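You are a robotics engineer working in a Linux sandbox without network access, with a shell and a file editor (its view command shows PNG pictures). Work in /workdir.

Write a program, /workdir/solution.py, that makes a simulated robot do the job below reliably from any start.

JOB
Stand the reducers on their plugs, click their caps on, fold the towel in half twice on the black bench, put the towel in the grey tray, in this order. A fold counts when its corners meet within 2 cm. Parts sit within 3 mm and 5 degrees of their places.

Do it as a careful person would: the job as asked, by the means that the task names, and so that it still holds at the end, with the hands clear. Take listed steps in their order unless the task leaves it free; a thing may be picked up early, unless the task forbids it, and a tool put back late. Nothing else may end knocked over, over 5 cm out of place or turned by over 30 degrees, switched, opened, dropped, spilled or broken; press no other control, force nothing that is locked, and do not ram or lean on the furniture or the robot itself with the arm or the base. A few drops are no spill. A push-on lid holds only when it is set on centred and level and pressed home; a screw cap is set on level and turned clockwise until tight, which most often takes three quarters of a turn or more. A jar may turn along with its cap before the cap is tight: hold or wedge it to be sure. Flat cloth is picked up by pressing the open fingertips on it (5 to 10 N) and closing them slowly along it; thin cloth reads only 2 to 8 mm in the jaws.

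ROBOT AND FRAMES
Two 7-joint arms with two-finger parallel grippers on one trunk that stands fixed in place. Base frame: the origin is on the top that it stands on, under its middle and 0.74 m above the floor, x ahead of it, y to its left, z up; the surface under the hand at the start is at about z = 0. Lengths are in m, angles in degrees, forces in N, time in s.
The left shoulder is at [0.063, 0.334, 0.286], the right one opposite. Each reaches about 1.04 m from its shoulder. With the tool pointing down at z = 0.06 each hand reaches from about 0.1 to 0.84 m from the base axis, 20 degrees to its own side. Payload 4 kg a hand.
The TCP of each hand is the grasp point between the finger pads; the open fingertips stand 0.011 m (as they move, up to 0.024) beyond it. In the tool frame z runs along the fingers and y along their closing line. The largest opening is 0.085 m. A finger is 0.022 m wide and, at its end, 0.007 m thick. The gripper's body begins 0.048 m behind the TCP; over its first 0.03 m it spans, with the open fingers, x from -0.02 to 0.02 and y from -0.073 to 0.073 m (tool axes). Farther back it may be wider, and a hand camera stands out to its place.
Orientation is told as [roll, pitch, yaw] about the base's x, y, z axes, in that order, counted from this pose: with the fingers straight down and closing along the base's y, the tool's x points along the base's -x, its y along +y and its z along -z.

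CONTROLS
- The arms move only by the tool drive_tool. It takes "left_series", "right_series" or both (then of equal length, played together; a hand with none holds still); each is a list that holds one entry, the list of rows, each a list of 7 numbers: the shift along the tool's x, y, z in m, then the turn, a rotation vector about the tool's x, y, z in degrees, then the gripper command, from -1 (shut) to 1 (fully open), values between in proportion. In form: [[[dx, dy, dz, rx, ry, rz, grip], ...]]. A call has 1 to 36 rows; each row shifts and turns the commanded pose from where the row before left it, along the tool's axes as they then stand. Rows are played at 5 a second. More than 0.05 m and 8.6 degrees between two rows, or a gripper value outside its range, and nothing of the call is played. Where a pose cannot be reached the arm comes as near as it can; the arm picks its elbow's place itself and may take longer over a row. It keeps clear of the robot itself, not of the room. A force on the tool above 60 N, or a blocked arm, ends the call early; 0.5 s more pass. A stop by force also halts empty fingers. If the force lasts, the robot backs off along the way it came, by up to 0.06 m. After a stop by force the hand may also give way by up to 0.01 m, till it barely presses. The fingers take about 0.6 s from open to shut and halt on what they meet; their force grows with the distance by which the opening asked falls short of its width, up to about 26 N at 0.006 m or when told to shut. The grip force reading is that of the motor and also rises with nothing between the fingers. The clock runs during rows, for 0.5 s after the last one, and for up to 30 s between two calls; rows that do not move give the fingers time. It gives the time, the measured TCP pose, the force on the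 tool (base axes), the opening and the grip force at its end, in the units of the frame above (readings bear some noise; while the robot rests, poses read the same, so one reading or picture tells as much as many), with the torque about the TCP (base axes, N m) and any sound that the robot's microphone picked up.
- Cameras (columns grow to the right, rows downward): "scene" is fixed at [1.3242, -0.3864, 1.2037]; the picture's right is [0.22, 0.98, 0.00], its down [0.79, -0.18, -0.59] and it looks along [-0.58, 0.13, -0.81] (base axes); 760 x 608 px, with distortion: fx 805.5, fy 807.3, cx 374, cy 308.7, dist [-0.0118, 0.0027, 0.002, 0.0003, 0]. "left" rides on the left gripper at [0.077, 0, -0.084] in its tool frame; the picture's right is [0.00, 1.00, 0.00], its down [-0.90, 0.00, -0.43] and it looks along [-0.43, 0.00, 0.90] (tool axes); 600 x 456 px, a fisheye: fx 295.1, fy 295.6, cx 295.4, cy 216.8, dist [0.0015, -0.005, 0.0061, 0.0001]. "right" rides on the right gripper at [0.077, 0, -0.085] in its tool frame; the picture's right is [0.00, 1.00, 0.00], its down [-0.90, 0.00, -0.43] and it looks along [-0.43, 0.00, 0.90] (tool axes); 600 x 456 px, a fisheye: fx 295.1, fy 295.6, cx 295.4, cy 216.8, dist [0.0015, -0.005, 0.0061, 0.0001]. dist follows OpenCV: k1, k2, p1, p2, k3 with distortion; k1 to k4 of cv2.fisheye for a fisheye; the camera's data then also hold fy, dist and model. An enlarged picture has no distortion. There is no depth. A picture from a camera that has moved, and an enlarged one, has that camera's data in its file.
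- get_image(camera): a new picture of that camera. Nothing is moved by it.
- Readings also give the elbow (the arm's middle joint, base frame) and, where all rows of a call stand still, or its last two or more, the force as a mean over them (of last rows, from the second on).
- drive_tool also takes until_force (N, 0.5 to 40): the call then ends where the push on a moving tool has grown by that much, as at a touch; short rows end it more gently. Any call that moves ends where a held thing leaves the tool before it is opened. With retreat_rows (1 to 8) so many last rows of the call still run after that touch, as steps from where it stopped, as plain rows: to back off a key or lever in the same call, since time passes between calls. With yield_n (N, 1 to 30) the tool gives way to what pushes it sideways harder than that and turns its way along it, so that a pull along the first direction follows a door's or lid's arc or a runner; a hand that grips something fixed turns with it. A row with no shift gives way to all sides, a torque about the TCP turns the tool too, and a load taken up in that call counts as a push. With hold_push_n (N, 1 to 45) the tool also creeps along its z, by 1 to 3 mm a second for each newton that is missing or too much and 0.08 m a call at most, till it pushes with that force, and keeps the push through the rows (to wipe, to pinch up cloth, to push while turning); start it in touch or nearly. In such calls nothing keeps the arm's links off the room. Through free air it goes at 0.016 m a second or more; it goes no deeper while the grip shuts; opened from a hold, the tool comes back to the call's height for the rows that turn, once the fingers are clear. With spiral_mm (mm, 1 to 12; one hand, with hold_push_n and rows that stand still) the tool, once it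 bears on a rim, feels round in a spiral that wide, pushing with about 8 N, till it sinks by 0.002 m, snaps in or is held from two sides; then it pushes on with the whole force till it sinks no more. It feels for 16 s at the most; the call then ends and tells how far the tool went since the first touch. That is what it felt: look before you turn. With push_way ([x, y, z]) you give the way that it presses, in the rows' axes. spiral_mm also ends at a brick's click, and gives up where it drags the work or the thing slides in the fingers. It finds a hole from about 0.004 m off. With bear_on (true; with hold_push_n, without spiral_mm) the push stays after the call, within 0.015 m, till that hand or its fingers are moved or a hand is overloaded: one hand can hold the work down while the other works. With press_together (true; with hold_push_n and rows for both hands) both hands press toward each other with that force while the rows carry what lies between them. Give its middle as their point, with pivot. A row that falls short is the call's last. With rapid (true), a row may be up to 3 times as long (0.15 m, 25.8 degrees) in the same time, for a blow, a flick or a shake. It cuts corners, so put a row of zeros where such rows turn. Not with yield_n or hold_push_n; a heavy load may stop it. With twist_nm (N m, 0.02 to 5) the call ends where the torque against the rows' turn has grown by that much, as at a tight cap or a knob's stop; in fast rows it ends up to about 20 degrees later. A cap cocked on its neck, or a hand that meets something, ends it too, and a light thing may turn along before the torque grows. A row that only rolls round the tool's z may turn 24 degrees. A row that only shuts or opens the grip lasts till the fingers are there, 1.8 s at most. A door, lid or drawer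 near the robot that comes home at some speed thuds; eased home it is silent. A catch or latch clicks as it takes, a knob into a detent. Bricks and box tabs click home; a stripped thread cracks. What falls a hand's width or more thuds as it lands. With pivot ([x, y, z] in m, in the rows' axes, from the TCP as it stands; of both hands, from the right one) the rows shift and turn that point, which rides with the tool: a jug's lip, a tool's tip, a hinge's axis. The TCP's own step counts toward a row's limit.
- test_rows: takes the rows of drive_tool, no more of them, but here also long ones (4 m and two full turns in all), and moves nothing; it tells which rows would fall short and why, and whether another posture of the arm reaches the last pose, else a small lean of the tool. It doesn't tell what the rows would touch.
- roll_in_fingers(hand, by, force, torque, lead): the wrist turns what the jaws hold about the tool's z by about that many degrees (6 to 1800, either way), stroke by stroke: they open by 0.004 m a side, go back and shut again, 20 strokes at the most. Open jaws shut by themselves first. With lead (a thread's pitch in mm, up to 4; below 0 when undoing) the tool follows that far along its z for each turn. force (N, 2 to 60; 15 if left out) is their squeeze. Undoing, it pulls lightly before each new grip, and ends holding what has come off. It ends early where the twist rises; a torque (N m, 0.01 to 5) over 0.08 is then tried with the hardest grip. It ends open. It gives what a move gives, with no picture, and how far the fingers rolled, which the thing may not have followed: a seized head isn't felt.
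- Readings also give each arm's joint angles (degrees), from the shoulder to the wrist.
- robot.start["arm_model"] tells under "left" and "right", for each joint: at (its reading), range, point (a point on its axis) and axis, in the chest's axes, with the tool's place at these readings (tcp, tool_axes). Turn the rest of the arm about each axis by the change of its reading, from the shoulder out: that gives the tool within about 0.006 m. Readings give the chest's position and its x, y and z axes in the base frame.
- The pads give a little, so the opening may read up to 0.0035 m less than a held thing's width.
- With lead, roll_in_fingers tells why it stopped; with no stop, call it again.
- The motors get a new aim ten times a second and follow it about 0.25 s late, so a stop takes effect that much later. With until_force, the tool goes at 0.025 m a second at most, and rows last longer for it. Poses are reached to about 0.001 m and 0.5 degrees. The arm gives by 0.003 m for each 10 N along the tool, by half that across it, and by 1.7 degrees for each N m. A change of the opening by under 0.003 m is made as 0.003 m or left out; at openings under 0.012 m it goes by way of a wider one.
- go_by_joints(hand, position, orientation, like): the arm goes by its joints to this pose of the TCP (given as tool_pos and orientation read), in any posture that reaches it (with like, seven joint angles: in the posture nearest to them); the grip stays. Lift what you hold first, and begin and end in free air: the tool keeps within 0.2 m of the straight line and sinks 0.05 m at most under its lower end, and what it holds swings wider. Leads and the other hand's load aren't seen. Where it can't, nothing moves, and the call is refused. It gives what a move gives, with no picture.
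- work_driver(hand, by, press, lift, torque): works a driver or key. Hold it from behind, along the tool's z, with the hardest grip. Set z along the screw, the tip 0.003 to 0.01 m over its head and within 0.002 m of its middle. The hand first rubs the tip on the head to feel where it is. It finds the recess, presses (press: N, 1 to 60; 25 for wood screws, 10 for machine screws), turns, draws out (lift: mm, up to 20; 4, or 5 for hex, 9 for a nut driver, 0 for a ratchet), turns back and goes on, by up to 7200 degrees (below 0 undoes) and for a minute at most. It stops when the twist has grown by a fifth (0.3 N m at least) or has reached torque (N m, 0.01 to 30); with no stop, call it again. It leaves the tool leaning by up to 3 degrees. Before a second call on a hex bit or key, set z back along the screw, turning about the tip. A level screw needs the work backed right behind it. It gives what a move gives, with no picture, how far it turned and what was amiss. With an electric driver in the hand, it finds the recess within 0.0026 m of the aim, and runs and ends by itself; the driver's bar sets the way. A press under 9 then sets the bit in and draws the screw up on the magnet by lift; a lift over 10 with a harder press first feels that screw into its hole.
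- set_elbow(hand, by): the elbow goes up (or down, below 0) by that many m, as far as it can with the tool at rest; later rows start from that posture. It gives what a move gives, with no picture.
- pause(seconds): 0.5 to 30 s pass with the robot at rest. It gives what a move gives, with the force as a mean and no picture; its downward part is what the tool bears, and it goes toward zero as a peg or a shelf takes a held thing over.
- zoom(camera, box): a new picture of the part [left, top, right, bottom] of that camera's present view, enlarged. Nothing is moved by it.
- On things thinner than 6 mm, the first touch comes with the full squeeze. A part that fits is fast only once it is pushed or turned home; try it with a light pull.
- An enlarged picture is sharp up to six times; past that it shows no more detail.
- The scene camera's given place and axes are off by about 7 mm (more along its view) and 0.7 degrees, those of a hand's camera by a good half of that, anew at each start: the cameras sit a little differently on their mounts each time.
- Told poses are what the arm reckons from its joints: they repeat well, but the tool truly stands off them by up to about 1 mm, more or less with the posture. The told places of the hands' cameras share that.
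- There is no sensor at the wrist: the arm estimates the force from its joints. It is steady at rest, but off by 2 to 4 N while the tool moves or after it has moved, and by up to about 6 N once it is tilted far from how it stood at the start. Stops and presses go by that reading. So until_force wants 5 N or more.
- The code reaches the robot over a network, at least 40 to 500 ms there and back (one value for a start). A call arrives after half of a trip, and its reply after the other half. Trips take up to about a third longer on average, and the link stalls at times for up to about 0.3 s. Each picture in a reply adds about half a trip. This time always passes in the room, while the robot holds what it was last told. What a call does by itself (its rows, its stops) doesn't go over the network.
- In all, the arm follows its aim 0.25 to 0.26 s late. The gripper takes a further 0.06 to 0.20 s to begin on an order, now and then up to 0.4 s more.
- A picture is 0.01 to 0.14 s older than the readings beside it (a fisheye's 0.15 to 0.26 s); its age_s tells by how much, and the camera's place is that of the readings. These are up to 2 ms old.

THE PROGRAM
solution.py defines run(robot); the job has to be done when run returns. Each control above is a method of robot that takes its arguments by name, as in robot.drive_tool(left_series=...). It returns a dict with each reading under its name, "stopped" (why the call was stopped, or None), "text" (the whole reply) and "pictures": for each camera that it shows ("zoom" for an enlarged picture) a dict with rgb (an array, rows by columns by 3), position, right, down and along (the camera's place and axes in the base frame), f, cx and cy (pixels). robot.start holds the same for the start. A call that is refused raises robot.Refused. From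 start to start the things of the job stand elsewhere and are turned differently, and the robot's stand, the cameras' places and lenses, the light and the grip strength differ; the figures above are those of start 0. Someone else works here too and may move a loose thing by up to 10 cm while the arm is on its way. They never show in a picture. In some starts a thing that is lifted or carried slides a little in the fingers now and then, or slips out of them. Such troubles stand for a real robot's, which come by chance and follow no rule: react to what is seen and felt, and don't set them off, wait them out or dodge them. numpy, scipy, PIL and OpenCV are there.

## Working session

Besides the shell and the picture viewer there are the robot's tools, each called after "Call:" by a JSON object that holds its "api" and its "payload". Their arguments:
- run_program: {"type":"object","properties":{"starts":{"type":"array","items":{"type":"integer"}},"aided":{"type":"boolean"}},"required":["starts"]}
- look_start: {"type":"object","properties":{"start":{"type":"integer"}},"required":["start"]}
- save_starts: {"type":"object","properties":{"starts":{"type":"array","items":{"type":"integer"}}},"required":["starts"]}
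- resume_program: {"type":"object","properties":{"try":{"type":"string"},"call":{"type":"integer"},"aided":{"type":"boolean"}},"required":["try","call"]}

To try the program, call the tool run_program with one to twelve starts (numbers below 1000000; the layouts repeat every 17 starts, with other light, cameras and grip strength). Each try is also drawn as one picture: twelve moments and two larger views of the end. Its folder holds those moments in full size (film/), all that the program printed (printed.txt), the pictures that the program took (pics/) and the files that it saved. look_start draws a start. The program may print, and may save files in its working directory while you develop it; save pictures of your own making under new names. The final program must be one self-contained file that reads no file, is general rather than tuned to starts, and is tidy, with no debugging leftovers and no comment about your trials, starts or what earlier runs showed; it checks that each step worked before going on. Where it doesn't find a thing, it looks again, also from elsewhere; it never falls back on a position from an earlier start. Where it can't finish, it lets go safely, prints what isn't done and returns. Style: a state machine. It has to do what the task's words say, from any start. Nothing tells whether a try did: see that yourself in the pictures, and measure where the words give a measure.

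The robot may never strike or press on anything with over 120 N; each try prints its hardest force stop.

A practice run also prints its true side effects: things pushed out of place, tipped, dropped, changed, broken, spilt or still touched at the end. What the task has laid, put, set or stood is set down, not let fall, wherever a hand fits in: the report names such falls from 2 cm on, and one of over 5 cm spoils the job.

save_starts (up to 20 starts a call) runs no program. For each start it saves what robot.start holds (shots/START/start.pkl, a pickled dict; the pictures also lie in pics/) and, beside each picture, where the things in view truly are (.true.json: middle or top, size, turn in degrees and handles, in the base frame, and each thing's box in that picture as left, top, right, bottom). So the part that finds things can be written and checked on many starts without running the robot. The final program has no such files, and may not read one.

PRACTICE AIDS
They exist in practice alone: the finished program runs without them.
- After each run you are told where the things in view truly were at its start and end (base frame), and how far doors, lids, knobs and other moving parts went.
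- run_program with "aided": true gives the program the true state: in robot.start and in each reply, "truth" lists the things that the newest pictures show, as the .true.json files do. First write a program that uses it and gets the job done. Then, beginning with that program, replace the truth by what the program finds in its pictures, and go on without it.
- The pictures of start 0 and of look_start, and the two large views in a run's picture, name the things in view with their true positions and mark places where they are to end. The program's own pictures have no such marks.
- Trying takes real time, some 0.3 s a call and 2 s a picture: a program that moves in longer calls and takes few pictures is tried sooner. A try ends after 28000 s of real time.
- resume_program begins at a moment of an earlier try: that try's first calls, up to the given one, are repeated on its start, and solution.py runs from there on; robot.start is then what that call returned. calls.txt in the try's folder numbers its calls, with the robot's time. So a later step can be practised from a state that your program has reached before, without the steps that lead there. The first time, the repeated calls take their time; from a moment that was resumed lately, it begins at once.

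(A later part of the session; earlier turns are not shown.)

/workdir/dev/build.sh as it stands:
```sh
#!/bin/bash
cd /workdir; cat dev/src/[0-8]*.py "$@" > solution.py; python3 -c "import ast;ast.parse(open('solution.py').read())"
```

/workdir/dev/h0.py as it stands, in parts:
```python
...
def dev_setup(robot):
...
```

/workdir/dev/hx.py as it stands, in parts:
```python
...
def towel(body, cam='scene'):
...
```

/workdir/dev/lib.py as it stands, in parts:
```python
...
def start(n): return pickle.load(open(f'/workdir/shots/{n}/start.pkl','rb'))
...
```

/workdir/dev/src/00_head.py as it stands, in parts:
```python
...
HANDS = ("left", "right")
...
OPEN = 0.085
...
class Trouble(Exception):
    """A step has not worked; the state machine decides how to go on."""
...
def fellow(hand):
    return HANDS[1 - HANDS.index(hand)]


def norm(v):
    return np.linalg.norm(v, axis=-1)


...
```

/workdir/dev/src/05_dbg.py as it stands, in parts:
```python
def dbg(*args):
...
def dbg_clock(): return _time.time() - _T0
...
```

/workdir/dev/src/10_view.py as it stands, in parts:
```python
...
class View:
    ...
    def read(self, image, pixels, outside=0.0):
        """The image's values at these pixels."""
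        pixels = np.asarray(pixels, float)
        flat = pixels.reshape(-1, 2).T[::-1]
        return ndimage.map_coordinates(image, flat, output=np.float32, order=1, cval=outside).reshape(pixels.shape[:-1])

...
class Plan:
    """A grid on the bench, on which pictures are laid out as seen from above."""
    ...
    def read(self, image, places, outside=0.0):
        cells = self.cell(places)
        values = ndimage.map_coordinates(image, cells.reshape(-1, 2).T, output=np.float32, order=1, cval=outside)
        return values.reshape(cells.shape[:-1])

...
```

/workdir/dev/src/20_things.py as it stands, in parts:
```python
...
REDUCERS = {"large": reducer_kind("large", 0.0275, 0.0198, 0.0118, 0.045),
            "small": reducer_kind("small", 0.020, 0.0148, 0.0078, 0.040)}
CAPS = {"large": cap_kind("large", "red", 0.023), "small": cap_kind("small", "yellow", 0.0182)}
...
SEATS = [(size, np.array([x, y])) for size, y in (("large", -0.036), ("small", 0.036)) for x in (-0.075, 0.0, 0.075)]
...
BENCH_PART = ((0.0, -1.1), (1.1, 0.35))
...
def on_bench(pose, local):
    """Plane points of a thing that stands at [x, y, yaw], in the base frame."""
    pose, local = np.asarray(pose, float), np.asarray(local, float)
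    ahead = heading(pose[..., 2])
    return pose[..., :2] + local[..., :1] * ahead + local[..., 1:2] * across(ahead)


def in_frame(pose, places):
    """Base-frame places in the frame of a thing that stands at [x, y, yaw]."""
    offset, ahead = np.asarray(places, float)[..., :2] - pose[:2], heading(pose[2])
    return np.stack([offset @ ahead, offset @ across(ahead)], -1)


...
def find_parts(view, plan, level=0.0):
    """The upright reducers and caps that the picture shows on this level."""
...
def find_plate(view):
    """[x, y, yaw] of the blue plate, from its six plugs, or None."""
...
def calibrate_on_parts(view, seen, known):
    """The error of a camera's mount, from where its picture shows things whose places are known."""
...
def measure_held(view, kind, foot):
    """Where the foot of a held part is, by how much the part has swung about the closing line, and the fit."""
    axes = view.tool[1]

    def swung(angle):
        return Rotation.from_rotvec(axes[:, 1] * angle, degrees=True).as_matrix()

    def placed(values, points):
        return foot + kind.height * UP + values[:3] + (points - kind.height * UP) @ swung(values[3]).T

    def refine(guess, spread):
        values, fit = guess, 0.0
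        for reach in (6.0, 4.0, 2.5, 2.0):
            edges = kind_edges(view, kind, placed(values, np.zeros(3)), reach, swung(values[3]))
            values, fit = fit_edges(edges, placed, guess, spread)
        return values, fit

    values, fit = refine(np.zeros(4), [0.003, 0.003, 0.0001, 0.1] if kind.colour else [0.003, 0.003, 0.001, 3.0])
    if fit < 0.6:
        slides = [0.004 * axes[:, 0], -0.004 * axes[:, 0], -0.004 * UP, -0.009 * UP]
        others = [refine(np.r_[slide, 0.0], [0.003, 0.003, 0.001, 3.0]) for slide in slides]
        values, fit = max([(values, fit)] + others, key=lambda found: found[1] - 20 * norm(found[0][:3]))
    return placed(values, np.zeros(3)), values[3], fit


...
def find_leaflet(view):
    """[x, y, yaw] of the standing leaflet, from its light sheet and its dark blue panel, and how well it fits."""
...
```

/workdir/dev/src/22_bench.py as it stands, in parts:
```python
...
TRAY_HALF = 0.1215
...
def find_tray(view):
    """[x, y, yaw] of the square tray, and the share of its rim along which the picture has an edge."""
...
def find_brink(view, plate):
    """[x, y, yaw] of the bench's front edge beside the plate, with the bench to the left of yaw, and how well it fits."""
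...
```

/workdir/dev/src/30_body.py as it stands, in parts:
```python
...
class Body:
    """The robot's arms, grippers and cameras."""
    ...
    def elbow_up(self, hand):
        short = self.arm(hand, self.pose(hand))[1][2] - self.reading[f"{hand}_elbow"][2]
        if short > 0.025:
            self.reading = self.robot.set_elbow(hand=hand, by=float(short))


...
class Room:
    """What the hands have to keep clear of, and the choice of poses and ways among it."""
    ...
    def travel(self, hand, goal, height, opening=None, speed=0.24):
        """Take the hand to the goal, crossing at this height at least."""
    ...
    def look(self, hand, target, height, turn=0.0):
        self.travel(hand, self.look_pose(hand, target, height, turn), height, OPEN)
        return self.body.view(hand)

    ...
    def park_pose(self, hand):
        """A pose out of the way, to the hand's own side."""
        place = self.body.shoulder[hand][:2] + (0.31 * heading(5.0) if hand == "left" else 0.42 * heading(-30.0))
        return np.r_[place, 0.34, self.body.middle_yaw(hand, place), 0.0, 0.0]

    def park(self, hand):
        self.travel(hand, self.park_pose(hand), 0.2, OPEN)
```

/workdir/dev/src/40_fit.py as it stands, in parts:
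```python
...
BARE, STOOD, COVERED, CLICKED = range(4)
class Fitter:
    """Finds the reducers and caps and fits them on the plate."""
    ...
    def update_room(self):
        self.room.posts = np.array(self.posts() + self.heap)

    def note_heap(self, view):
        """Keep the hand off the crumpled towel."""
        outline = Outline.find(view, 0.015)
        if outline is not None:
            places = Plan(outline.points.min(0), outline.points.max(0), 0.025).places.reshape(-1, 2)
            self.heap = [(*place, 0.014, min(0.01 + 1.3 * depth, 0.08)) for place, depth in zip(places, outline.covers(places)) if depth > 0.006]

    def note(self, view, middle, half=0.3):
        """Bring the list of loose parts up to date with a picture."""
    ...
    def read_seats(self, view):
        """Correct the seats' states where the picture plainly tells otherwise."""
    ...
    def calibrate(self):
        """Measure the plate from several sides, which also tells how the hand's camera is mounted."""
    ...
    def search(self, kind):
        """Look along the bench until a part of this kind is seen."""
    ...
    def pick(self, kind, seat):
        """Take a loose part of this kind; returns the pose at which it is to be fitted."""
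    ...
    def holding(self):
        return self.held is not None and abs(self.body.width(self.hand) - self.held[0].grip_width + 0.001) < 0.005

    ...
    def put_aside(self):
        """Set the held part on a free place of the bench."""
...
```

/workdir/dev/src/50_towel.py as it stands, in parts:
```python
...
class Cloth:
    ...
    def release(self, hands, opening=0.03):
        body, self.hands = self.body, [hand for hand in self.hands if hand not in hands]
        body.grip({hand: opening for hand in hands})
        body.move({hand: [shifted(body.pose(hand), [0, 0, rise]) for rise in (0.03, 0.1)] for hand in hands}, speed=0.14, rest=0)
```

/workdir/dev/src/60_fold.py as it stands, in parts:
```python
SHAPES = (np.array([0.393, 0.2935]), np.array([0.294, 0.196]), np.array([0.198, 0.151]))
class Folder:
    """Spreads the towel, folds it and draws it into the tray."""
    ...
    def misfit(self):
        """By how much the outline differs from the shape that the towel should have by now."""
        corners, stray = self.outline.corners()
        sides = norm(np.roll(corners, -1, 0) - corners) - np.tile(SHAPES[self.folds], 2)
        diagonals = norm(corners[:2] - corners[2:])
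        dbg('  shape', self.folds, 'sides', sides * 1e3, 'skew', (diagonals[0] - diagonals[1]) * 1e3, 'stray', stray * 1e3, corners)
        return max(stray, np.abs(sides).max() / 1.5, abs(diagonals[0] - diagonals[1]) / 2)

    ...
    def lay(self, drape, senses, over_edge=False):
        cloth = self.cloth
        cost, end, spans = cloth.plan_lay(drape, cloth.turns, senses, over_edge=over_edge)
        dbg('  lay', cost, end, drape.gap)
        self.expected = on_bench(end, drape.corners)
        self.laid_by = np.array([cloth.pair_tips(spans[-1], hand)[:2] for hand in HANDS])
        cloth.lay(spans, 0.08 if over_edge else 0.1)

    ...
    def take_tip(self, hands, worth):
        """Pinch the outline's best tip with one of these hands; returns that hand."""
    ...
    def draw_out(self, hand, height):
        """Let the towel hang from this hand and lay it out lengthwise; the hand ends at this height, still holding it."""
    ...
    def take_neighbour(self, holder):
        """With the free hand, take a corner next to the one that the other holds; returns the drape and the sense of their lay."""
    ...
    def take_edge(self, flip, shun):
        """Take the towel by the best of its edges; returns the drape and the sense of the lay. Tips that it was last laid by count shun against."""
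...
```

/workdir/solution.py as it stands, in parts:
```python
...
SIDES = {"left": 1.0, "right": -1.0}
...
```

```bash
cd /workdir; cat dev/src/60_fold.py; cat dev/h0.py dev/h1.py dev/show.py dev/tile.py dev/last.sh
```

```text
SHAPES = (np.array([0.393, 0.2935]), np.array([0.294, 0.196]), np.array([0.198, 0.151]))


class Folder:
    """Spreads the towel, folds it and draws it into the tray."""

    def __init__(self, body, room):
        self.body, self.room = body, room
        self.cloth = Cloth(body, room)
        self.outline = None
        self.expected = on_bench(self.cloth.home, 0.12 * SQUARE + [0.0, 0.14])
        self.folds = 0
        self.laid_by = np.zeros((0, 2))

    # ------------------------------------------------------------ seeing it

    def look(self, hand, spare):
        """The towel's outline, seen from above where it is expected, with so much to spare."""
        places = self.expected + 1.4 * spare * unit(self.expected - self.expected.mean(0))
        return Outline.find(self.room.look_over(hand, places), 0.002 + 0.0015 * self.folds)

    def survey(self):
        """Look at the whole towel, with both hands off it."""
        self.room.park("left")
        for spare in (0.025, 0.04, 0.06, 0.12):
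            outline = self.look("right", spare)
            seen = outline or Outline.find(self.body.view("scene"))
            if seen is not None:
                points = seen.points + 0.05 * seen.hidden[:, None] * unit(seen.points - seen.middle)
                self.expected = points[(points @ ring(12).T).argmax(0)]
            if outline is not None and not outline.hidden.any():
                break
        if outline is None:
            raise Trouble("the towel is nowhere to be seen")
        self.outline = outline
        dbg_cloth(self.body, 'survey')
        dbg_outline(outline)

    def misfit(self):
        """By how much the outline differs from the shape that the towel should have by now."""
        corners, stray = self.outline.corners()
        sides = norm(np.roll(corners, -1, 0) - corners) - np.tile(SHAPES[self.folds], 2)
        diagonals = norm(corners[:2] - corners[2:])
        dbg('  shape', self.folds, 'sides', sides * 1e3, 'skew', (diagonals[0] - diagonals[1]) * 1e3, 'stray', stray * 1e3, corners)
        return max(stray, np.abs(sides).max() / 1.5, abs(diagonals[0] - diagonals[1]) / 2)

    def check_unmoved(self, hand, pinch):
        """See from the hand that hovers over a pinch that the towel still lies as it did."""
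        seen = Outline.find(self.body.view(hand), 0.002 + 0.0015 * self.folds)
        if seen is not None:
            heaped = not self.folds and self.outline.area < 0.8 * SHAPES[0].prod()
            near = seen.points[~seen.hidden & (norm(seen.points - pinch.place) < (0.03 if heaped else 0.2))][::3]
            beyond = np.percentile(-self.outline.covers(near), 90) if len(near) else 0.0
            dbg('  unmoved?', hand, beyond * 1e3, seen.covers(pinch.end)[0] * 1e3, len(near))
            if beyond < (0.02 if heaped else 0.012) and seen.covers(pinch.end)[0] > 0.0:
                return
        raise Trouble("the towel is no longer where it was")

    # ------------------------------------------------------------ taking and laying it

    def take(self, pinches, poses):
        """Make these pinches; a hand that gets no cloth tries again, wider and farther in."""
        body, cloth = self.body, self.cloth
        cloth.hover(pinches, poses)
        for hand in poses:
            self.check_unmoved(hand, pinches[hand])
        for _ in range(3):
            got = cloth.pinch(pinches, poses)
            for hand in poses:
                dbg_cloth(self.body, 'pinch', hand)
            poses = {hand: pose for hand, pose in poses.items() if hand not in got}
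            if not poses:
                return
            for hand in poses:
                pinch = pinches[hand]
                inward = heading(pinch.closing) if pinch.drift else unit(self.outline.middle - pinch.place)
                pinch.opening += 0.008
                pinch.drift += 0.004 * bool(pinch.drift)
                poses[hand] = shifted(poses[hand], 0.003 * inward)
            body.move({hand: shifted(pose, [0, 0, 0.03]) for hand, pose in poses.items()}, openings={hand: pinches[hand].opening for hand in poses})
        raise Trouble("the fingers get no hold of the towel")

    def lay(self, drape, senses, over_edge=False):
        cloth = self.cloth
        cost, end, spans = cloth.plan_lay(drape, cloth.turns, senses, over_edge=over_edge)
        dbg('  lay', cost, end, drape.gap)
        self.expected = on_bench(end, drape.corners)
        self.laid_by = np.array([cloth.pair_tips(spans[-1], hand)[:2] for hand in HANDS])
        cloth.lay(spans, 0.08 if over_edge else 0.1)

    def put_down(self):
        """Lay whatever the hands still hold of the towel on the bench, and let it go."""
        cloth = self.cloth
        cloth.hands = cloth.held_by()
        for hand in HANDS:
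            if hand not in cloth.hands[-1:]:
                cloth.release([hand], 0.05)
                self.room.park(hand)
        for hand in cloth.hands:
            if self.body.tips(hand)[2] > 0.03 or self.room.clearance(self.body.tips(hand)[:2]) < 0.0:
                self.draw_out(hand, 0.012)
            cloth.release([hand], 0.05)

    # ------------------------------------------------------------ spreading it

    def take_tip(self, hands, worth):
        """Pinch the outline's best tip with one of these hands; returns that hand."""
        body, cloth = self.body, self.cloth
        options = []
        for tip, hand in itertools.product(self.outline.tips(), hands):
            other = body.pose(fellow(hand)) if cloth.hands else self.room.park_pose(fellow(hand))
            options += [(strain / 3 - worth(tip, hand, pose), tip, hand, pose)
                        for pose, strain in cloth.pinch_poses(hand, Pinch.at_tip(tip), other) if strain < 100]
        if not options:
            raise Trouble("no tip of the towel can be reached")
        cost, tip, hand, pose = min(options, key=lambda option: option[0])
        dbg('  tip', hand, tip.place, tip.flaw, cost, pose)
        if not cloth.hands:
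            self.room.park(fellow(hand))
        self.take({hand: Pinch.at_tip(tip)}, {hand: pose})
        return hand

    def draw_out(self, hand, height):
        """Let the towel hang from this hand and lay it out lengthwise; the hand ends at this height, still holding it."""
        body, cloth, home = self.body, self.cloth, self.cloth.home
        way = SIDES[hand] * heading(home[2])
        start = home[:2] - way * min((0.13, 0.08, 0.03), key=lambda back: max(body.tilt(hand, at_height(home[:2] - back * way, 0.47)), 40) - back)
        yaws = home[2] + 90.0 + 180.0 * np.arange(-2, 3)
        yaw = yaws[np.abs(yaws - body.middle_yaw(hand, home)).argmin()]
        cloth.draw(hand, [at_height((body.tips(hand)[:2] + start) / 2, 0.3), at_height(start, 0.47)], [yaw, yaw], speed=0.15)
        dbg_cloth(body, 'hung')
        cloth.draw(hand, [at_height(start + (0.4 if height > 0.08 else 0.3) * way, height)], [yaw])
        self.expected = start + 0.1 * way + (SQUARE * [0.17, 0.11]) @ np.array([way, across(way)])

    def look_while_holding(self, holder):
        self.outline = self.look(fellow(holder), 0.02)
        if self.outline is None:
            raise Trouble("the towel isn't seen")
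        dbg_cloth(self.body, 'held')
        dbg_outline(self.outline)

    def take_far_end(self, holder):
        """With the free hand, take the end of the drawn-out towel that is farthest from the other, which is a corner."""
        def worth(tip, hand, pose):
            wound = pose[3] - self.body.middle_yaw(hand, self.cloth.home)
            return norm(tip.place - self.body.tips(holder)[:2]) / 0.015 - min(tip.flaw, 4.0) - (wound / 120) ** 4

        self.look_while_holding(holder)
        self.take_tip([fellow(holder)], worth)

    def lay_by_diagonal(self):
        """Lay the towel down by the two far ends that the hands hold, so that its other corners show."""
        gap = min(self.cloth.span()[4] + 0.04, 0.42)
        self.lay(Drape.of(gap, 0.25, 0.02, gap + 0.05, 0.22), [-1])

    def edge_doubt(self, first, second):
        """How unlike the ends of one edge these tips are, with the towel to the left of the way from the first to the second."""
        chord = second.place - first.place
        short = SHAPES[0] - norm(chord)
        slants = np.abs(wrap(bearing([first.inward, second.inward]) - bearing(chord) - [45, 135]))
        return np.where(short > 0, short / 0.015, -short / 0.006).min() + np.sum(np.minimum([first.flaw, second.flaw], 3.0) + (slants / 18) ** 2)

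    def plan_edge(self, first, second, poses, flip=False):
        """The strain, the drape and the sense of a lay by the edge between these tips, which the hands pinch at these poses."""
        chord = second.place - first.place
        width, length = SHAPES[0][::1 if norm(chord) > 0.33 else -1]
        lead = BITE / np.sqrt(2)
        drape = Drape.of(min(width, norm(chord) + 0.012) - 2 * lead, length - lead - 0.004, lead, width, width, to_fold=True)
        sense = np.sign((poses["right"] - poses["left"])[:2] @ chord) * (-1 if flip else 1)
        return self.cloth.plan_lay(drape, self.cloth.turns_of(poses), [sense])[0], drape, sense

    def take_neighbour(self, holder):
        """With the free hand, take a corner next to the one that the other holds; returns the drape and the sense of their lay."""
        body, cloth, hand = self.body, self.cloth, fellow(holder)
        self.look_while_holding(holder)
        held, plans = body.tips(holder)[:2], []
        for tip, side in itertools.product(self.outline.tips(), (1, -1)):
            inward = heading(bearing(tip.place - held) + 49 * side)
            ends = (Tip(held - BITE * inward, inward, 0.0), tip)[::side]
            doubt = self.edge_doubt(*ends)
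            for pose, strain in cloth.pinch_poses(hand, Pinch.at_tip(tip), body.pose(holder)) if doubt < 4.5 else ():
                if strain < 100:
                    lay, drape, sense = self.plan_edge(*ends, {holder: body.pose(holder), hand: pose})
                    dbg('  neighbour', tip.place, norm(ends[0].place - ends[1].place), 'doubt', doubt, 'strain', strain, 'lay', lay, sense)
                    plans.append((doubt + (strain + lay) / 4, tip, pose, drape, sense))
        if not plans or min(plan[0] for plan in plans) > 24:
            return None
        _, tip, pose, drape, sense = min(plans, key=lambda plan: plan[0])
        self.take({hand: Pinch.at_tip(tip)}, {hand: pose})
        return drape, sense

    def take_edge(self, flip, shun):
        """Take the towel by the best of its edges; returns the drape and the sense of the lay. Tips that it was last laid by count shun against."""
        edges = [(self.edge_doubt(*ends), ends) for ends in itertools.permutations(self.outline.tips(), 2)]
        edges = [(doubt + shun * sum(np.any(norm(self.laid_by - tip.place) < 0.06) for tip in ends), ends) for doubt, ends in edges if doubt < 6.5]
        best = 24.0, None
        for doubt, ends in sorted(edges, key=lambda edge: edge[0])[:4]:
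            for strain, pinches, poses in self.cloth.pair_options([Pinch.at_tip(tip) for tip in ends])[:3]:
                if doubt + strain / 4 < best[0]:
                    lay, drape, sense = self.plan_edge(*ends, poses, flip)
                    dbg('  edge', ends[0].place, ends[1].place, norm(ends[0].place - ends[1].place), 'doubt', doubt, 'strain', strain, 'lay', lay, sense)
                    if doubt + (strain + lay) / 4 < best[0]:
                        best = doubt + (strain + lay) / 4, (pinches, poses, drape, sense)
        if best[1] is None:
            return None
        self.take(*best[1][:2])
        return best[1][2:]

    # ------------------------------------------------------------ folding it

    def long_middles(self):
        """The outline's corners, so ordered that the first side is the long one nearest to the last fold."""
        corners = self.outline.corners()[0]
        near, far = (norm(corners[k:k + 2].mean(0) - self.laid_by.mean(0)) for k in (0, 2)) if self.folds else (0, 1)
        return np.roll(corners, 2 * int(far < near), 0)

    def fold(self):
        """Lift the towel by the middles of its long sides, so that its halves hang together, and lay it down."""
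        cloth, second = self.cloth, self.folds == 1
        corners = self.long_middles()
        pinches = fold_pinches(corners, (0.012, 0.017), opening=0.052, gathered=0.014) if second else fold_pinches(corners)
        length, width = SHAPES[self.folds]
        lead = 0.026 if second else 0.018
        drape = Drape.of(norm(pinches[0].place - pinches[1].place) + (0.0 if second else 0.002), length / 2 - lead, lead, width, width, to_fold=not second)
        plans = []
        for strain, shared, poses in cloth.pair_options(pinches)[:3]:
            if not plans or strain < min(plans)[0]:
                cost, end, spans = cloth.plan_lay(drape, cloth.turns_of(poses), [1] if second else [1, -1], over_edge=second)
                plans.append((strain + cost, np.sign(wrap(end[2] - spans[0, 3])), shared, poses))
        cost, sense, shared, poses = min(plans, key=lambda plan: plan[0])
        dbg('  fold', [p[0] for p in plans], sense, poses['left'], poses['right'])
        if not second:
            lag = -sense * 0.002 * across(unit(shared["left"].place - shared["right"].place))
            poses = {hand: shifted(pose, lag) for hand, pose in poses.items()}
        self.take(shared, poses)
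        self.lay(drape, [sense], over_edge=second)
        cloth.release(HANDS, 0.04 if second else 0.03)
        self.folds += 1

    # ------------------------------------------------------------ putting it away

    def route(self, start, way):
        """[x, y, z, direction] of the grip that draws the folded towel from here to the tray, over its rim and into it."""
        tray = self.room.tray[:2]
        middle = on_bench(start, [-0.063, 0.0])
        shares = np.linspace(0.0, 1.0, 9)
        ways = start[2] + np.minimum(1.4 * shares, 1.0) * wrap(way - start[2])
        places = middle + shares[:, None] * (tray - 0.24 * heading(way) - middle) + 0.063 * heading(ways)
        steps = np.array([(-0.14, 0.05), (-0.05, 0.05), (0.03, 0.035), (0.068, 0.014)])
        return np.r_[np.c_[places, np.full(len(places), 0.015), ways],
                     np.c_[tray + steps[:, :1] * heading(way), steps[:, 1], np.full(len(steps), ways[-1])]]

    def stow(self):
        """Take the folded towel by its thick edge and draw it into the tray."""
        body, room, cloth = self.body, self.room, self.cloth
        corners = self.long_middles()
        outward = -across(unit(corners[1] - corners[0]))
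        start = np.r_[corners[:2].mean(0) - 0.012 * outward, bearing(outward)]
        pinch = Pinch(start[:2], start[2], opening=0.05, gathered=0.018, level=0.005, force=5.0)
        rim = border(Drape.of(0.0, 0.14, 0.012, 0.2, 0.2).corners)
        plans = []
        for hand in HANDS:
            away = room.park_pose(fellow(hand))
            for (pose, strain), way in itertools.product(cloth.pinch_poses(hand, pinch, away), room.tray[2] + np.arange(0, 360, 90)):
                route = self.route(start, way)
                clear = room.clearance(on_bench(route[:9, None, [0, 1, 3]], rim)).min()
                route[:, 3] += pose[3] - start[2]
                poses = body.holding_poses(hand, route[:, :3], route[:, 3])
                cost = strain + room.strain(hand, poses, 0.04, other=away).max() + norm(poses[:, 4:]).max() / 4 + 600 * max(0.02 - clear, 0)
                plans.append((cost + abs(wrap(way - start[2])) / 90, hand, pose, route))
        cost, hand, pose, route = min(plans, key=lambda plan: plan[0])
        dbg('  stow', sorted(p[0] for p in plans)[:3], hand, pose, route[-1])
        room.park(fellow(hand))
        self.take({hand: pinch}, {hand: pose})
        cloth.draw(hand, route[:9, :3], route[:9, 3], speed=0.08)
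        dbg_cloth(body, 'lined')
        cloth.draw(hand, route[9:, :3], route[9:, 3], speed=0.08)
        cloth.release([hand], 0.04)
        self.expected = on_bench(room.tray, TRAY_HALF * SQUARE)


ARM_MODEL = {'left': {'at': [25.22, 37.6, -14.8, 46.68, 9.03, 96.58, 144.01], 'range': [[-175.0, 175.0], [-126.0, 126.0], [-175.0, 175.0], [2.0, 145.0], [-175.0, 175.0], [-117.0, 117.0], [-175.0, 175.0]], 'point': [[0.06, 0.33, -0.1283], [0.0623, 0.3349, 0.0], [0.1811, 0.2859, 0.1667], [0.2935, 0.2262, 0.3344], [0.4572, 0.0995, 0.3592], [0.5422, 0.0375, 0.3713], [0.5421, 0.0374, 0.2039]], 'axis': [[0.0, 0.0, -1.0], [0.4261, 0.9047, 0.0], [0.552, -0.26, 0.7923], [0.5951, 0.7884, -0.1559], [0.8037, -0.584, 0.1144], [0.5878, 0.809, 0.0], [-0.0002, 0.0002, -1.0]], 'slides': [False, False, False, False, False, False, False], 'tcp': [0.5421, 0.0374, 0.0618], 'tool_axes': [[-1.0, 0.0002, 0.0002], [0.0002, 1.0, 0.0002], [-0.0002, 0.0002, -1.0]]}, 'right': {'at': [48.78, 22.23, 84.63, 97.41, -22.43, 81.14, -140.96], 'range': [[-175.0, 175.0], [-126.0, 126.0], [-175.0, 175.0], [2.0, 145.0], [-175.0, 175.0], [-117.0, 117.0], [-175.0, 175.0]], 'point': [[0.06, -0.33, -0.1283], [0.064, -0.3335, 0.0], [0.1213, -0.2779, 0.1948], [0.1772, -0.2132, 0.3871], [0.3405, -0.3381, 0.3525], [0.4219, -0.404, 0.3362], [0.4219, -0.4037, 0.1687]], 'axis': [[0.0, 0.0, 1.0], [-0.7522, 0.6589, 0.0], [-0.2493, -0.2846, -0.9257], [0.5368, 0.7549, -0.3767], [-0.7671, 0.6226, 0.1544], [0.6302, 0.7764, 0.0003], [0.0001, -0.0004, 1.0]], 'slides': [False, False, False, False, False, False, False], 'tcp': [0.4219, -0.4037, 0.0267], 'tool_axes': [[-1.0, 0.0005, 0.0001], [0.0005, 1.0, 0.0004], [-0.0001, 0.0004, -1.0]]}}
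STATES = {0: {'brink': [0.61552955104667, 0.021820756751670778, 495.0843523712632], 'plate': [0.6191817872004645, -0.4068737102141676, 315.0843523712632], 'leaflet': [0.32000000000000045, -0.5279999999999996, 127.33333333333333], 'tray': [0.1545, 0.12100000000000005, 49.5], 'mounts': {'scene': [0.00273, -0.001, -0.00695, -0.01023, 0.00685, -0.00478], 'left': [0.00391, 0.00157, -0.00523, -0.00255, 0.00083, -0.00179], 'right': [-0.00256, -0.00345, 0.00342, 0.00123, 0.00103, 0.00094]}}, 2: {'brink': [0.5515008352503379, -0.36373529518059533, 449.8451655787995], 'plate': [0.2506583147798529, -0.6751000821343204, 269.8451655787995], 'leaflet': [-0.03199999999999987, -0.6679999999999997, 103.33333333333333], 'tray': [0.29950000000000004, 0.061, 25.5], 'mounts': {'scene': [-0.00092, -0.0126, 0.01514, -0.00061, 0.00546, -0.00344], 'left': [0.00047, 0.00191, 0.00521, -0.00518, 0.00575, 0.01037], 'right': [0.00186, -0.00128, -0.00905, -0.00132, 0.00459, 0.00033]}}, 4: {'brink': [0.5495303784324584, -0.3622417718669547, 450.0436876344479], 'plate': [0.2497697422923277, -0.6762787569765493, 270.0436876344479], 'leaflet': [0.03200000000000019, -0.6279999999999997, 78.0], 'tray': [0.29550000000000004, 0.03049999999999997, 9.0], 'mounts': {'scene': [0.00176, -0.00461, 0.00087, 0.01081, 0.0051, -0.0017], 'left': [6e-05, 0.00264, -0.00039, 0.00665, 0.00377, 0.00262], 'right': [0.0003, -0.00192, 0.00243, -0.01032, 0.00463, 0.00188]}}, 5: {'brink': [0.5825232132149445, -0.017992771275799735, 494.9809149831103], 'plate': [0.5829498430665201, -0.4428251456172046, 314.9809149831103], 'leaflet': [0.3800000000000005, -0.5839999999999996, 132.0], 'tray': [0.17850000000000002, 0.14499999999999996, 40.5], 'mounts': {'scene': [0.00034, -0.00325, -0.00596, -0.00719, 0.00803, -0.01019], 'left': [-0.00141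, 0.00368, -0.00132, -0.0088, 0.00376, -0.00727], 'right': [0.00061, -0.00078, 0.0048, -0.00435, 0.00382, 0.00073]}}, 6: {'brink': [0.5505924915896904, -0.358192286426771, 449.8432816966134], 'plate': [0.2497219145579108, -0.6760617667635729, 269.8432816966134], 'leaflet': [0.020000000000000188, -0.6399999999999997, 102.0], 'tray': [0.29950000000000004, 0.035999999999999976, 14.25], 'mounts': {'scene': [-0.00157, -0.00934, -0.00116, 0.00722, -0.00051, -0.00128], 'left': [1e-05, 4e-05, 0.00059, -0.0006, -0.00088, -0.00139], 'right': [-0.00127, -0.00428, 0.00178, 0.00031, 0.00235, 9e-05]}}, 7: {'brink': [0.5491328217520042, -0.354002662588859, 450.0329895649788], 'plate': [0.24931665486476645, -0.6733675748427784, 270.0329895649788], 'leaflet': [0.020000000000000188, -0.6679999999999997, 74.0], 'tray': [0.23850000000000002, 0.03149999999999997, 67.5], 'mounts': {'scene': [0.00286, 0.00439, -0.00187, -0.00529, -0.00771, -0.00411], 'left': [-0.00133, -0.00052, -0.00021, 0.00258, -0.00056, -0.0075], 'right': [-0.00199, -0.00053, -0.00345, 0.00066, 0.00835, 0.00329]}}, 8: {'brink': [0.6593563429953799, -0.02192196705513147, 495.19448874415195], 'plate': [0.6544762762765801, -0.4413155762932634, 315.19448874415195], 'leaflet': [0.4000000000000005, -0.5519999999999996, 130.0], 'tray': [0.19550000000000003, 0.14099999999999996, 73.5], 'mounts': {'scene': [0.00315, -0.00764, 0.00114, -0.00503, 0.00406, 0.00673], 'left': [0.00174, -0.00118, -0.00261, -0.00616, -0.00414, 0.00424], 'right': [0.00509, 0.00496, -0.00574, 0.00036, 0.00451, -0.00072]}}, 9: {'brink': [0.5508782358903004, -0.357409588109671, 450.395889278265], 'plate': [0.25106985575117263, -0.6756339699012116, 270.395889278265], 'leaflet': [0.020000000000000188, -0.6479999999999997, 85.33333333333333], 'tray': [0.29050000000000004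, 0.07050000000000001, 60.75], 'mounts': {'scene': [0.00774, -0.00125, -0.00098, 0.00108, 0.00103, 0.0116], 'left': [0.00238, -0.00178, 0.00094, -0.0021, 0.00645, -0.00692], 'right': [0.00012, 0.00063, -0.00126, -0.00016, -0.00211, -0.00062]}}, 11: {'brink': [0.5788201078952513, -0.01380843978737789, 495.3521855370314], 'plate': [0.5830693460862996, -0.4410914276194135, 315.3521855370314], 'leaflet': [0.40800000000000053, -0.5519999999999996, 130.0], 'tray': [0.1505, 0.11600000000000005, 45.0], 'mounts': {'scene': [0.00268, -0.00781, 0.00817, -0.00292, -0.01253, -0.0031], 'left': [0.00264, -0.00219, 0.00261, 0.00101, 0.00063, -0.01169], 'right': [-0.00264, -0.00052, 0.00129, -0.00247, 0.00816, 0.00173]}}, 12: {'brink': [0.6574682519023991, -0.021098747063617695, 494.98769904347074], 'plate': [0.6541871382676028, -0.44217140850331443, 314.98769904347074], 'leaflet': [0.3920000000000005, -0.5319999999999996, 148.0], 'tray': [0.233, 0.13949999999999996, 29.25], 'mounts': {'scene': [0.00827, -0.00565, 0.00253, -0.01162, 0.012, -0.0047], 'left': [0.00253, 0.00294, 0.00395, -0.00016, 0.00574, -0.00737], 'right': [0.00041, 0.00043, 0.0052, -0.00626, 0.00731, 0.00102]}}, 14: {'brink': [0.5810316758581151, -0.012672754916393636, 495.09756954693984], 'plate': [0.5834831961590436, -0.4414829897200133, 315.09756954693984], 'leaflet': [0.3880000000000005, -0.5519999999999996, 144.0], 'tray': [0.1555, 0.11850000000000005, 42.0], 'mounts': {'scene': [-5e-05, -0.00208, -0.00212, -0.01685, 0.01286, -0.00163], 'left': [0.00634, 0.00176, -0.00427, 0.00076, -0.00027, -0.0036], 'right': [-0.00482, -0.00292, -0.00225, -0.00713, -0.00318, -0.00564]}}, 15: {'brink': [0.5849859289276683, -0.015908287603151494, 495.38540747180036], 'plate': [0.5847258340797918, -0.4413048184163906, 315.38540747180036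], 'leaflet': [0.32000000000000045, -0.5719999999999996, 128.66666666666666], 'tray': [0.17850000000000002, 0.16249999999999998, 51.75], 'mounts': {'scene': [0.0001, -0.00299, 0.00971, 0.00051, 0.00129, 0.00076], 'left': [0.00487, 0.00187, 0.00907, 0.00135, 0.00607, -0.01073], 'right': [0.00159, 0.00202, -0.00574, 0.00795, -0.00159, -0.0014]}}}
def dev_setup(robot):
    robot.start.setdefault("arm_model", ARM_MODEL)
    robot.start.setdefault("chest position", [-0.0002, -0.0, 0.2858])
    job = Job(robot); body, room = job.body, job.room
    for h in HANDS:
        w = body.width(h)
        body.opening[h] = OPEN if w > 0.08 else 0.0 if w < 0.015 else w
    T = robot.get_image(camera='scene')['truth']
    tray = [t for t in T if 'tray' in t['name']][0]
    n = min(STATES, key=lambda n: norm(np.array(STATES[n]['tray'][:2]) - (tray.get('centre') or tray.get('top'))[:2]))
    S = STATES[n]; dbg('layout', n)
    for k in ('brink', 'plate', 'leaflet', 'tray'): setattr(room, k, np.array(S[k]))
    body.mounts = {k: np.array(v) for k, v in S['mounts'].items()}
    job.fitter.seats = [CLICKED] * 6; job.fitter.update_room()
    return job

def run(robot):
    job = dev_setup(robot); body, room = job.body, job.room
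    f = Folder(body, room)
    for k in range(5):
        dbg('== round %d %.0f (%.0f)' % (k, body.reading['time'], dbg_clock()))
        f.survey()
        if f.outline.area > 0.1 and f.misfit() < 0.006: break
        if k == 4: return
        plan = f.choose_edge()
        if plan:
            f.take(*plan[:2]); f.lay(plan[2], [plan[3]])
        else:
            f.lay_by_diagonal()
    for k in range(2):
        dbg('== fold %d %.0f (%.0f)' % (k, body.reading['time'], dbg_clock()))
        f.fold(); f.survey(); f.misfit()
    dbg('== stow %.0f (%.0f)' % (body.reading['time'], dbg_clock()))
    f.stow(); f.survey(); f.misfit()
import sys,glob,cv2,numpy as np
# show.py RUN COLS SCALE cams [box] [from]
R=sorted(glob.glob('/workdir/runs/%s*'%sys.argv[1]))[-1]
cols=int(sys.argv[2]); s=float(sys.argv[3]); cams=sys.argv[4].split(',')
box=tuple(map(int,sys.argv[5].split(','))) if len(sys.argv)>5 and sys.argv[5]!='-' else None
lo=int(sys.argv[6]) if len(sys.argv)>6 else 0; hi=int(sys.argv[7]) if len(sys.argv)>7 else 99999
ims=[]
for f in sorted(glob.glob(R+'/pics/*.png'),key=lambda f:int(f.split('/')[-1].split('_')[0])):
    n,c=f.split('/')[-1][:-4].split('_')
    if c in cams and lo<=int(n)<=hi:
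        i=cv2.imread(f)
        if box: i=i[box[1]:box[3],box[0]:box[2]]
        i=cv2.resize(i,None,fx=s,fy=s,interpolation=cv2.INTER_CUBIC if s>1 else cv2.INTER_AREA); cv2.putText(i,n+c[0],(4,14),0,0.5,(0,255,255)); ims.append(i)
while len(ims)%cols: ims.append(0*ims[0])
cv2.imwrite('/workdir/view/t.png',np.vstack([np.hstack(ims[k:k+cols]) for k in range(0,len(ims),cols)]))
import sys
from PIL import Image, ImageDraw
def tile(files,out,cols=3,w=500):
    ims=[Image.open(f).convert('RGB') for f in files]
    ims=[i.resize((w,int(i.height*w/i.width)),Image.LANCZOS) for i in ims]
    h=max(i.height for i in ims); rows=(len(ims)+cols-1)//cols
    W=Image.new('RGB',(cols*w,rows*h))
    for k,i in enumerate(ims):
        W.paste(i,((k%cols)*w,(k//cols)*h)); ImageDraw.Draw(W).text(((k%cols)*w+3,(k//cols)*h+2),files[k].split('/')[-1][:-4],fill=(255,255,0))
    W.save(out)
if __name__=='__main__':
    tile(sys.argv[3:],'/workdir/view/t.png',int(sys.argv[1]),int(sys.argv[2]))
#!/bin/bash
# usage: last.sh FROM COLS WIDTH
cd /workdir; date; R=${RUN:-$(ls -d runs/* | tail -1)}; cat $R/dbg.txt $R/printed.txt | cut -c1-330; python3 dev/tile.py ${2:-4} ${3:-480} $(ls $R/pics/*.png | awk -F/ -v n=$1 '{split($4,a,"_"); if (a[1]+0>n) print}')
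```

```bash
cd /workdir; python3 - <<'EOF'
import re
p='dev/src/20_things.py'; s=open(p).read()
s=s.replace("    if fit < 0.6:\n        slides","    if fit < (0.42 if kind.colour else 0.6):\n        slides")
open(p,'w').write(s)

p='dev/src/30_body.py'; s=open(p).read()
s=s.replace('''    def park(self, hand):
        self.travel(hand, self.park_pose(hand), 0.2, OPEN)''','''    def park(self, hand):
        if norm(self.body.place(hand) - self.park_pose(hand)[:3]) > 0.01:
            self.travel(hand, self.park_pose(hand), 0.2, OPEN)''')
open(p,'w').write(s)

p='dev/src/60_fold.py'; s=open(p).read()
s=s.replace('''        body, cloth, home = self.body, self.cloth, self.cloth.home
        way = SIDES''','''        body, cloth, home = self.body, self.cloth, self.cloth.home
        self.room.park(fellow(hand))
        way = SIDES''')
s=s.replace('''    def check_unmoved(self''','''    def in_tray(self):
        return np.abs(in_frame(self.room.tray, self.outline.points)).max() < TRAY_HALF

    def check_unmoved(self''')
s=s.replace('''    def take_far_end(self, holder):''','''    def take_any_tip(self):
        """Take the heap by a tip that stands out of it; returns the hand that has it."""
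        return self.take_tip(HANDS, lambda tip, hand, pose: norm(tip.place - self.outline.middle) / 0.04 - min(tip.flaw, 4.0))

    def take_far_end(self, holder):''')
open(p,'w').write(s)
EOF
cat > dev/src/80_job.py <<'EOF'


# ---------------------------------------------------------------- the state machine

MOST_TROUBLES = {"survey": 3, "fitting": 8, "measure": 3, "towel": 10}
MOST_LAYS = 16
TOLERANCES = (0.006, 0.011, 0.012)


class Job:
    """Each state is a method that returns the name of the next one."""

    def __init__(self, robot):
        self.robot = robot
        self.body = Body(robot)
        self.room = Room(self.body)
        self.fitter = Fitter(self.body, self.room)
        self.folder = None
        self.stage = "survey"
        self.troubles = dict.fromkeys(MOST_TROUBLES, 0)
        self.seat = self.kind = self.fit_pose = self.holder = None
        self.lays = self.edge_lays = 0

    def run(self, state="survey"):
        while state != "done":
            dbg('== %s %.0f (%.0f)' % (state, self.body.reading['time'], dbg_clock()))
            try:
                state = getattr(self, state)()
            except (Trouble, self.robot.Refused) as trouble:
                dbg('TROUBLE', state, trouble, self.body.reading['stopped'], self.body.sounds[-60:])
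                self.troubles[self.stage] += 1
                if self.troubles[self.stage] > MOST_TROUBLES[self.stage]:
                    return
                if self.stage == "fitting":
                    state = "regain" if state in ("fit", "click", "regain") else "choose"
                elif self.stage == "towel":
                    state = "put_down"

    # ------------------------------------------------------------ reducers and caps

    def survey(self):
        body, room, fitter = self.body, self.room, self.fitter
        scene, left = (body.view(camera, self.robot.start["pictures"][camera]) for camera in ("scene", "left"))
        room.plate = find_plate(scene)
        room.leaflet, _ = find_leaflet(scene)
        for hand in HANDS:
            body.elbow_up(hand)
        room.park("left")
        views = fitter.calibrate()
        leaflet, match = find_leaflet(views[0])
        dbg('leaflet', room.leaflet, leaflet, match)
        if match > 3:
            room.leaflet = leaflet
        fitter.note(views[0], room.plate, 0.45)
        patch = on_bench(room.plate, [-0.32, 0.1])
        view = room.look("right", patch, 0.28)
        fitter.note_heap(view)
        fitter.note(view, patch, 0.45)
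        for other in (scene, left):
            mount = calibrate_on_parts(other, find_parts(other, Plan(*BENCH_PART, 0.0015)), fitter.loose)
            dbg(other.camera, mount * 1e3 if mount is not None else None)
            if mount is not None:
                body.mounts[other.camera] = mount
        fitter.note(scene.mount(body.mounts["scene"]), room.plate, 0.6)
        room.tray, match = find_tray(scene)
        dbg('tray', room.tray, match)
        dbg(len(fitter.loose), [(p.kind.name, p.place) for p in fitter.loose])
        self.stage = "fitting"
        return "choose"

    def choose(self):
        seats = self.fitter.seats
        self.seat = next((seat for state in (BARE, COVERED, STOOD) for seat in range(len(SEATS)) if seats[seat] == state), None)
        if self.seat is None:
            return "inspect"
        self.kind = (CAPS if seats[self.seat] else REDUCERS)[SEATS[self.seat][0]]
        return "click" if seats[self.seat] == COVERED else "fetch"

    def fetch(self):
        if not any(part.kind == self.kind for part in self.fitter.loose):
            self.fitter.search(self.kind)
        self.fit_pose = self.fitter.pick(self.kind, self.seat)
        return "fit"

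    def fit(self):
        self.fitter.fit(self.seat, self.fit_pose)
        return "choose"

    def click(self):
        self.fitter.click(self.seat)
        return "choose"

    def regain(self):
        fitter = self.fitter
        if fitter.holding():
            fitter.put_aside()
        fitter.held = None
        place = self.body.place("right")[:2]
        fitter.note(self.room.look("right", place, 0.2), place)
        fitter.read_seats(self.room.look("right", self.room.plate[:2], 0.16))
        return "choose"

    def inspect(self):
        self.fitter.read_seats(self.room.look("right", self.room.plate[:2], 0.16))
        if min(self.fitter.seats) < CLICKED:
            raise Trouble("a part is no longer on its seat")
        self.fitter.heap, self.fitter.loose = [], []
        self.fitter.update_room()
        self.stage = "measure"
        return "measure"

    # ------------------------------------------------------------ the towel

    def measure(self):
        """Measure the bench's front edge and the tray, which bound the room for the towel."""
        room, again = self.room, self.troubles["measure"]
        brink, fit = find_brink(room.look("right", on_bench(room.plate, [-0.32 + 0.08 * again, 0.22]), 0.26, 30 * again), room.plate)
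        dbg('brink', brink, fit)
        if fit < 0.5:
            raise Trouble("the bench's edge isn't seen")
        room.brink = brink
        self.measure_tray()
        dbg('STATE', repr(dict(brink=room.brink.tolist(), plate=room.plate.tolist(), leaflet=room.leaflet.tolist(), tray=room.tray.tolist(), mounts={k: v.round(5).tolist() for k, v in self.body.mounts.items()})))
        self.folder = Folder(self.body, room)
        self.stage = "towel"
        return "study"

    def measure_tray(self):
        room = self.room
        room.park("left")
        for height, turn in ((0.24, 0.0), (0.3, 45.0), (0.38, -45.0)):
            tray, fit = find_tray(room.look("right", room.tray[:2], height, turn))
            dbg('tray', tray, fit)
            if fit > 0.4:
                room.tray = tray
                return
            room.tray = find_tray(self.body.view("scene"))[0]
        raise Trouble("the tray isn't seen")

    def study(self):
        """See how the towel lies; that tells what has to be done with it next."""
        folder = self.folder
        folder.survey()
        if folder.folds and folder.misfit() > TOLERANCES[folder.folds]:
            folder.folds = self.edge_lays = 0
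        if folder.folds == 2:
            return "finish" if folder.in_tray() else "stow"
        if folder.folds == 1 or folder.misfit() < TOLERANCES[0] + 0.001 * max(self.edge_lays - 1, 0):
            return "fold"
        self.lays += 1
        if self.lays > MOST_LAYS:
            return "finish"
        return "lay_by_edge" if self.edge_lays < 2 or folder.outline.area > 0.6 * SHAPES[0].prod() else "take_heap"

    def lay_by_edge(self):
        turn = self.edge_lays % 4
        plan = self.folder.take_edge(flip=turn == 2, shun=(1.0, 1.0, 0.0, 5.0)[turn])
        return self.spread(*plan) if plan else "take_heap"

    def take_heap(self):
        self.holder = self.folder.take_any_tip()
        return "lay_by_diagonal"

    def lay_by_diagonal(self):
        folder = self.folder
        self.edge_lays = 0
        folder.draw_out(self.holder, 0.09)
        folder.take_far_end(self.holder)
        folder.lay_by_diagonal()
        folder.cloth.release([self.holder])
        self.holder = fellow(self.holder)
        return "lay_by_neighbour"

    def lay_by_neighbour(self):
        plan = self.folder.take_neighbour(self.holder)
        self.lays += not plan
        return self.spread(*plan) if plan else "lay_by_diagonal" if self.lays <= MOST_LAYS else "put_down"

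    def spread(self, drape, sense):
        self.folder.lay(drape, [sense])
        self.folder.cloth.release(HANDS)
        self.edge_lays += 1
        return "study"

    def fold(self):
        self.folder.fold()
        return "study"

    def stow(self):
        self.measure_tray()
        self.folder.stow()
        return "study"

    def put_down(self):
        self.folder.put_down()
        return "study"

    def finish(self):
        self.room.park("right")
        return "done"


def run(robot):
    Job(robot).run()
EOF
cat > dev/h1.py <<'EOF'

def run(robot):
    job = dev_setup(robot)
    job.folder = Folder(job.body, job.room); job.stage = "towel"
    job.run("study")
EOF
./dev/build.sh dev/h0.py dev/h1.py; grep -n "Refused" -r dev/*.py | head -3
```

```text
(no output)
```

Call:
{"api": "resume_program", "payload": {"try": "043_start0", "call": 273, "aided": true}}

```text
start 0: the program ran to its end; ended at 1167 s after 393 calls; force stops 0; side effects: none; picture: runs/054_start0/film.png
truly, at the start (base frame, m): large reducer middle [0.805, -0.401, 0.023], turned -83.0 degrees; large reducer middle [0.718, -0.228, 0.023], turned -55.0 degrees; large reducer middle [0.387, -0.254, 0.023], turned -158.0 degrees; small reducer middle [0.684, -0.306, 0.02], turned 96.0 degrees; small reducer middle [0.812, -0.285, 0.02], turned -21.0 degrees; small reducer middle [0.52, 0.029, 0.02], turned -91.0 degrees; red dust cap middle [0.512, -0.146, 0.006], turned -63.0 degrees; red dust cap middle [0.616, -0.102, 0.006], turned 61.0 degrees; red dust cap middle [0.555, -0.222, 0.006], turned 106.0 degrees; yellow dust cap middle [0.495, -0.305, 0.006], turned 42.0 degrees; yellow dust cap middle [0.421, 0.016, 0.006], turned 32.0 degrees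; yellow dust cap middle [0.446, 0.079, 0.006], turned 170.0 degrees; towel middle [0.345, -0.087, 0.021], its own corners [[0.435, -0.16, 0.01], [0.35, -0.189, 0.001], [0.306, -0.098, 0.023], [0.37, 0.016, 0.001]], 27% lying open; black bench top [0.341, -0.225, 0.0], turned 135.0 degrees; towel tray top [0.153, 0.121, 0.004], turned 139.0 degrees; fittings leaflet middle [0.32, -0.529, 0.133], turned 127.0 degrees
truly, at the end (base frame, m): large reducer middle [0.647, -0.485, 0.035], turned -92.0 degrees; large reducer middle [0.541, -0.379, 0.035], turned -62.0 degrees; large reducer middle [0.594, -0.432, 0.035], turned -153.0 degrees; small reducer middle [0.591, -0.328, 0.032], turned 94.0 degrees; small reducer middle [0.697, -0.435, 0.032], turned -20.0 degrees; small reducer middle [0.644, -0.382, 0.032], turned -94.0 degrees; red dust cap middle [0.594, -0.432, 0.054], turned -67.0 degrees; red dust cap middle [0.647, -0.485, 0.054], turned 61.0 degrees; red dust cap middle [0.541, -0.379, 0.054], turned 122.0 degrees; yellow dust cap middle [0.591, -0.328, 0.049], turned 90.0 degrees; yellow dust cap middle [0.697, -0.435, 0.049], turned 25.0 degrees; yellow dust cap middle [0.644, -0.382, 0.049], turned 135.0 degrees; towel middle [0.425, -0.107, 0.002], its own corners [[0.262, -0.158, 0.002], [0.535, -0.212, 0.001], [0.541, -0.232, 0.016], [0.285, -0.149, 0.025]], 51% lying open; black bench top [0.341, -0.225, 0.0], turned 135.0 degrees; towel tray top [0.153, 0.121, 0.004], turned 139.0 degrees; grey tray middle [0.153, 0.121, 0.013], turned 139.0 degrees
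```

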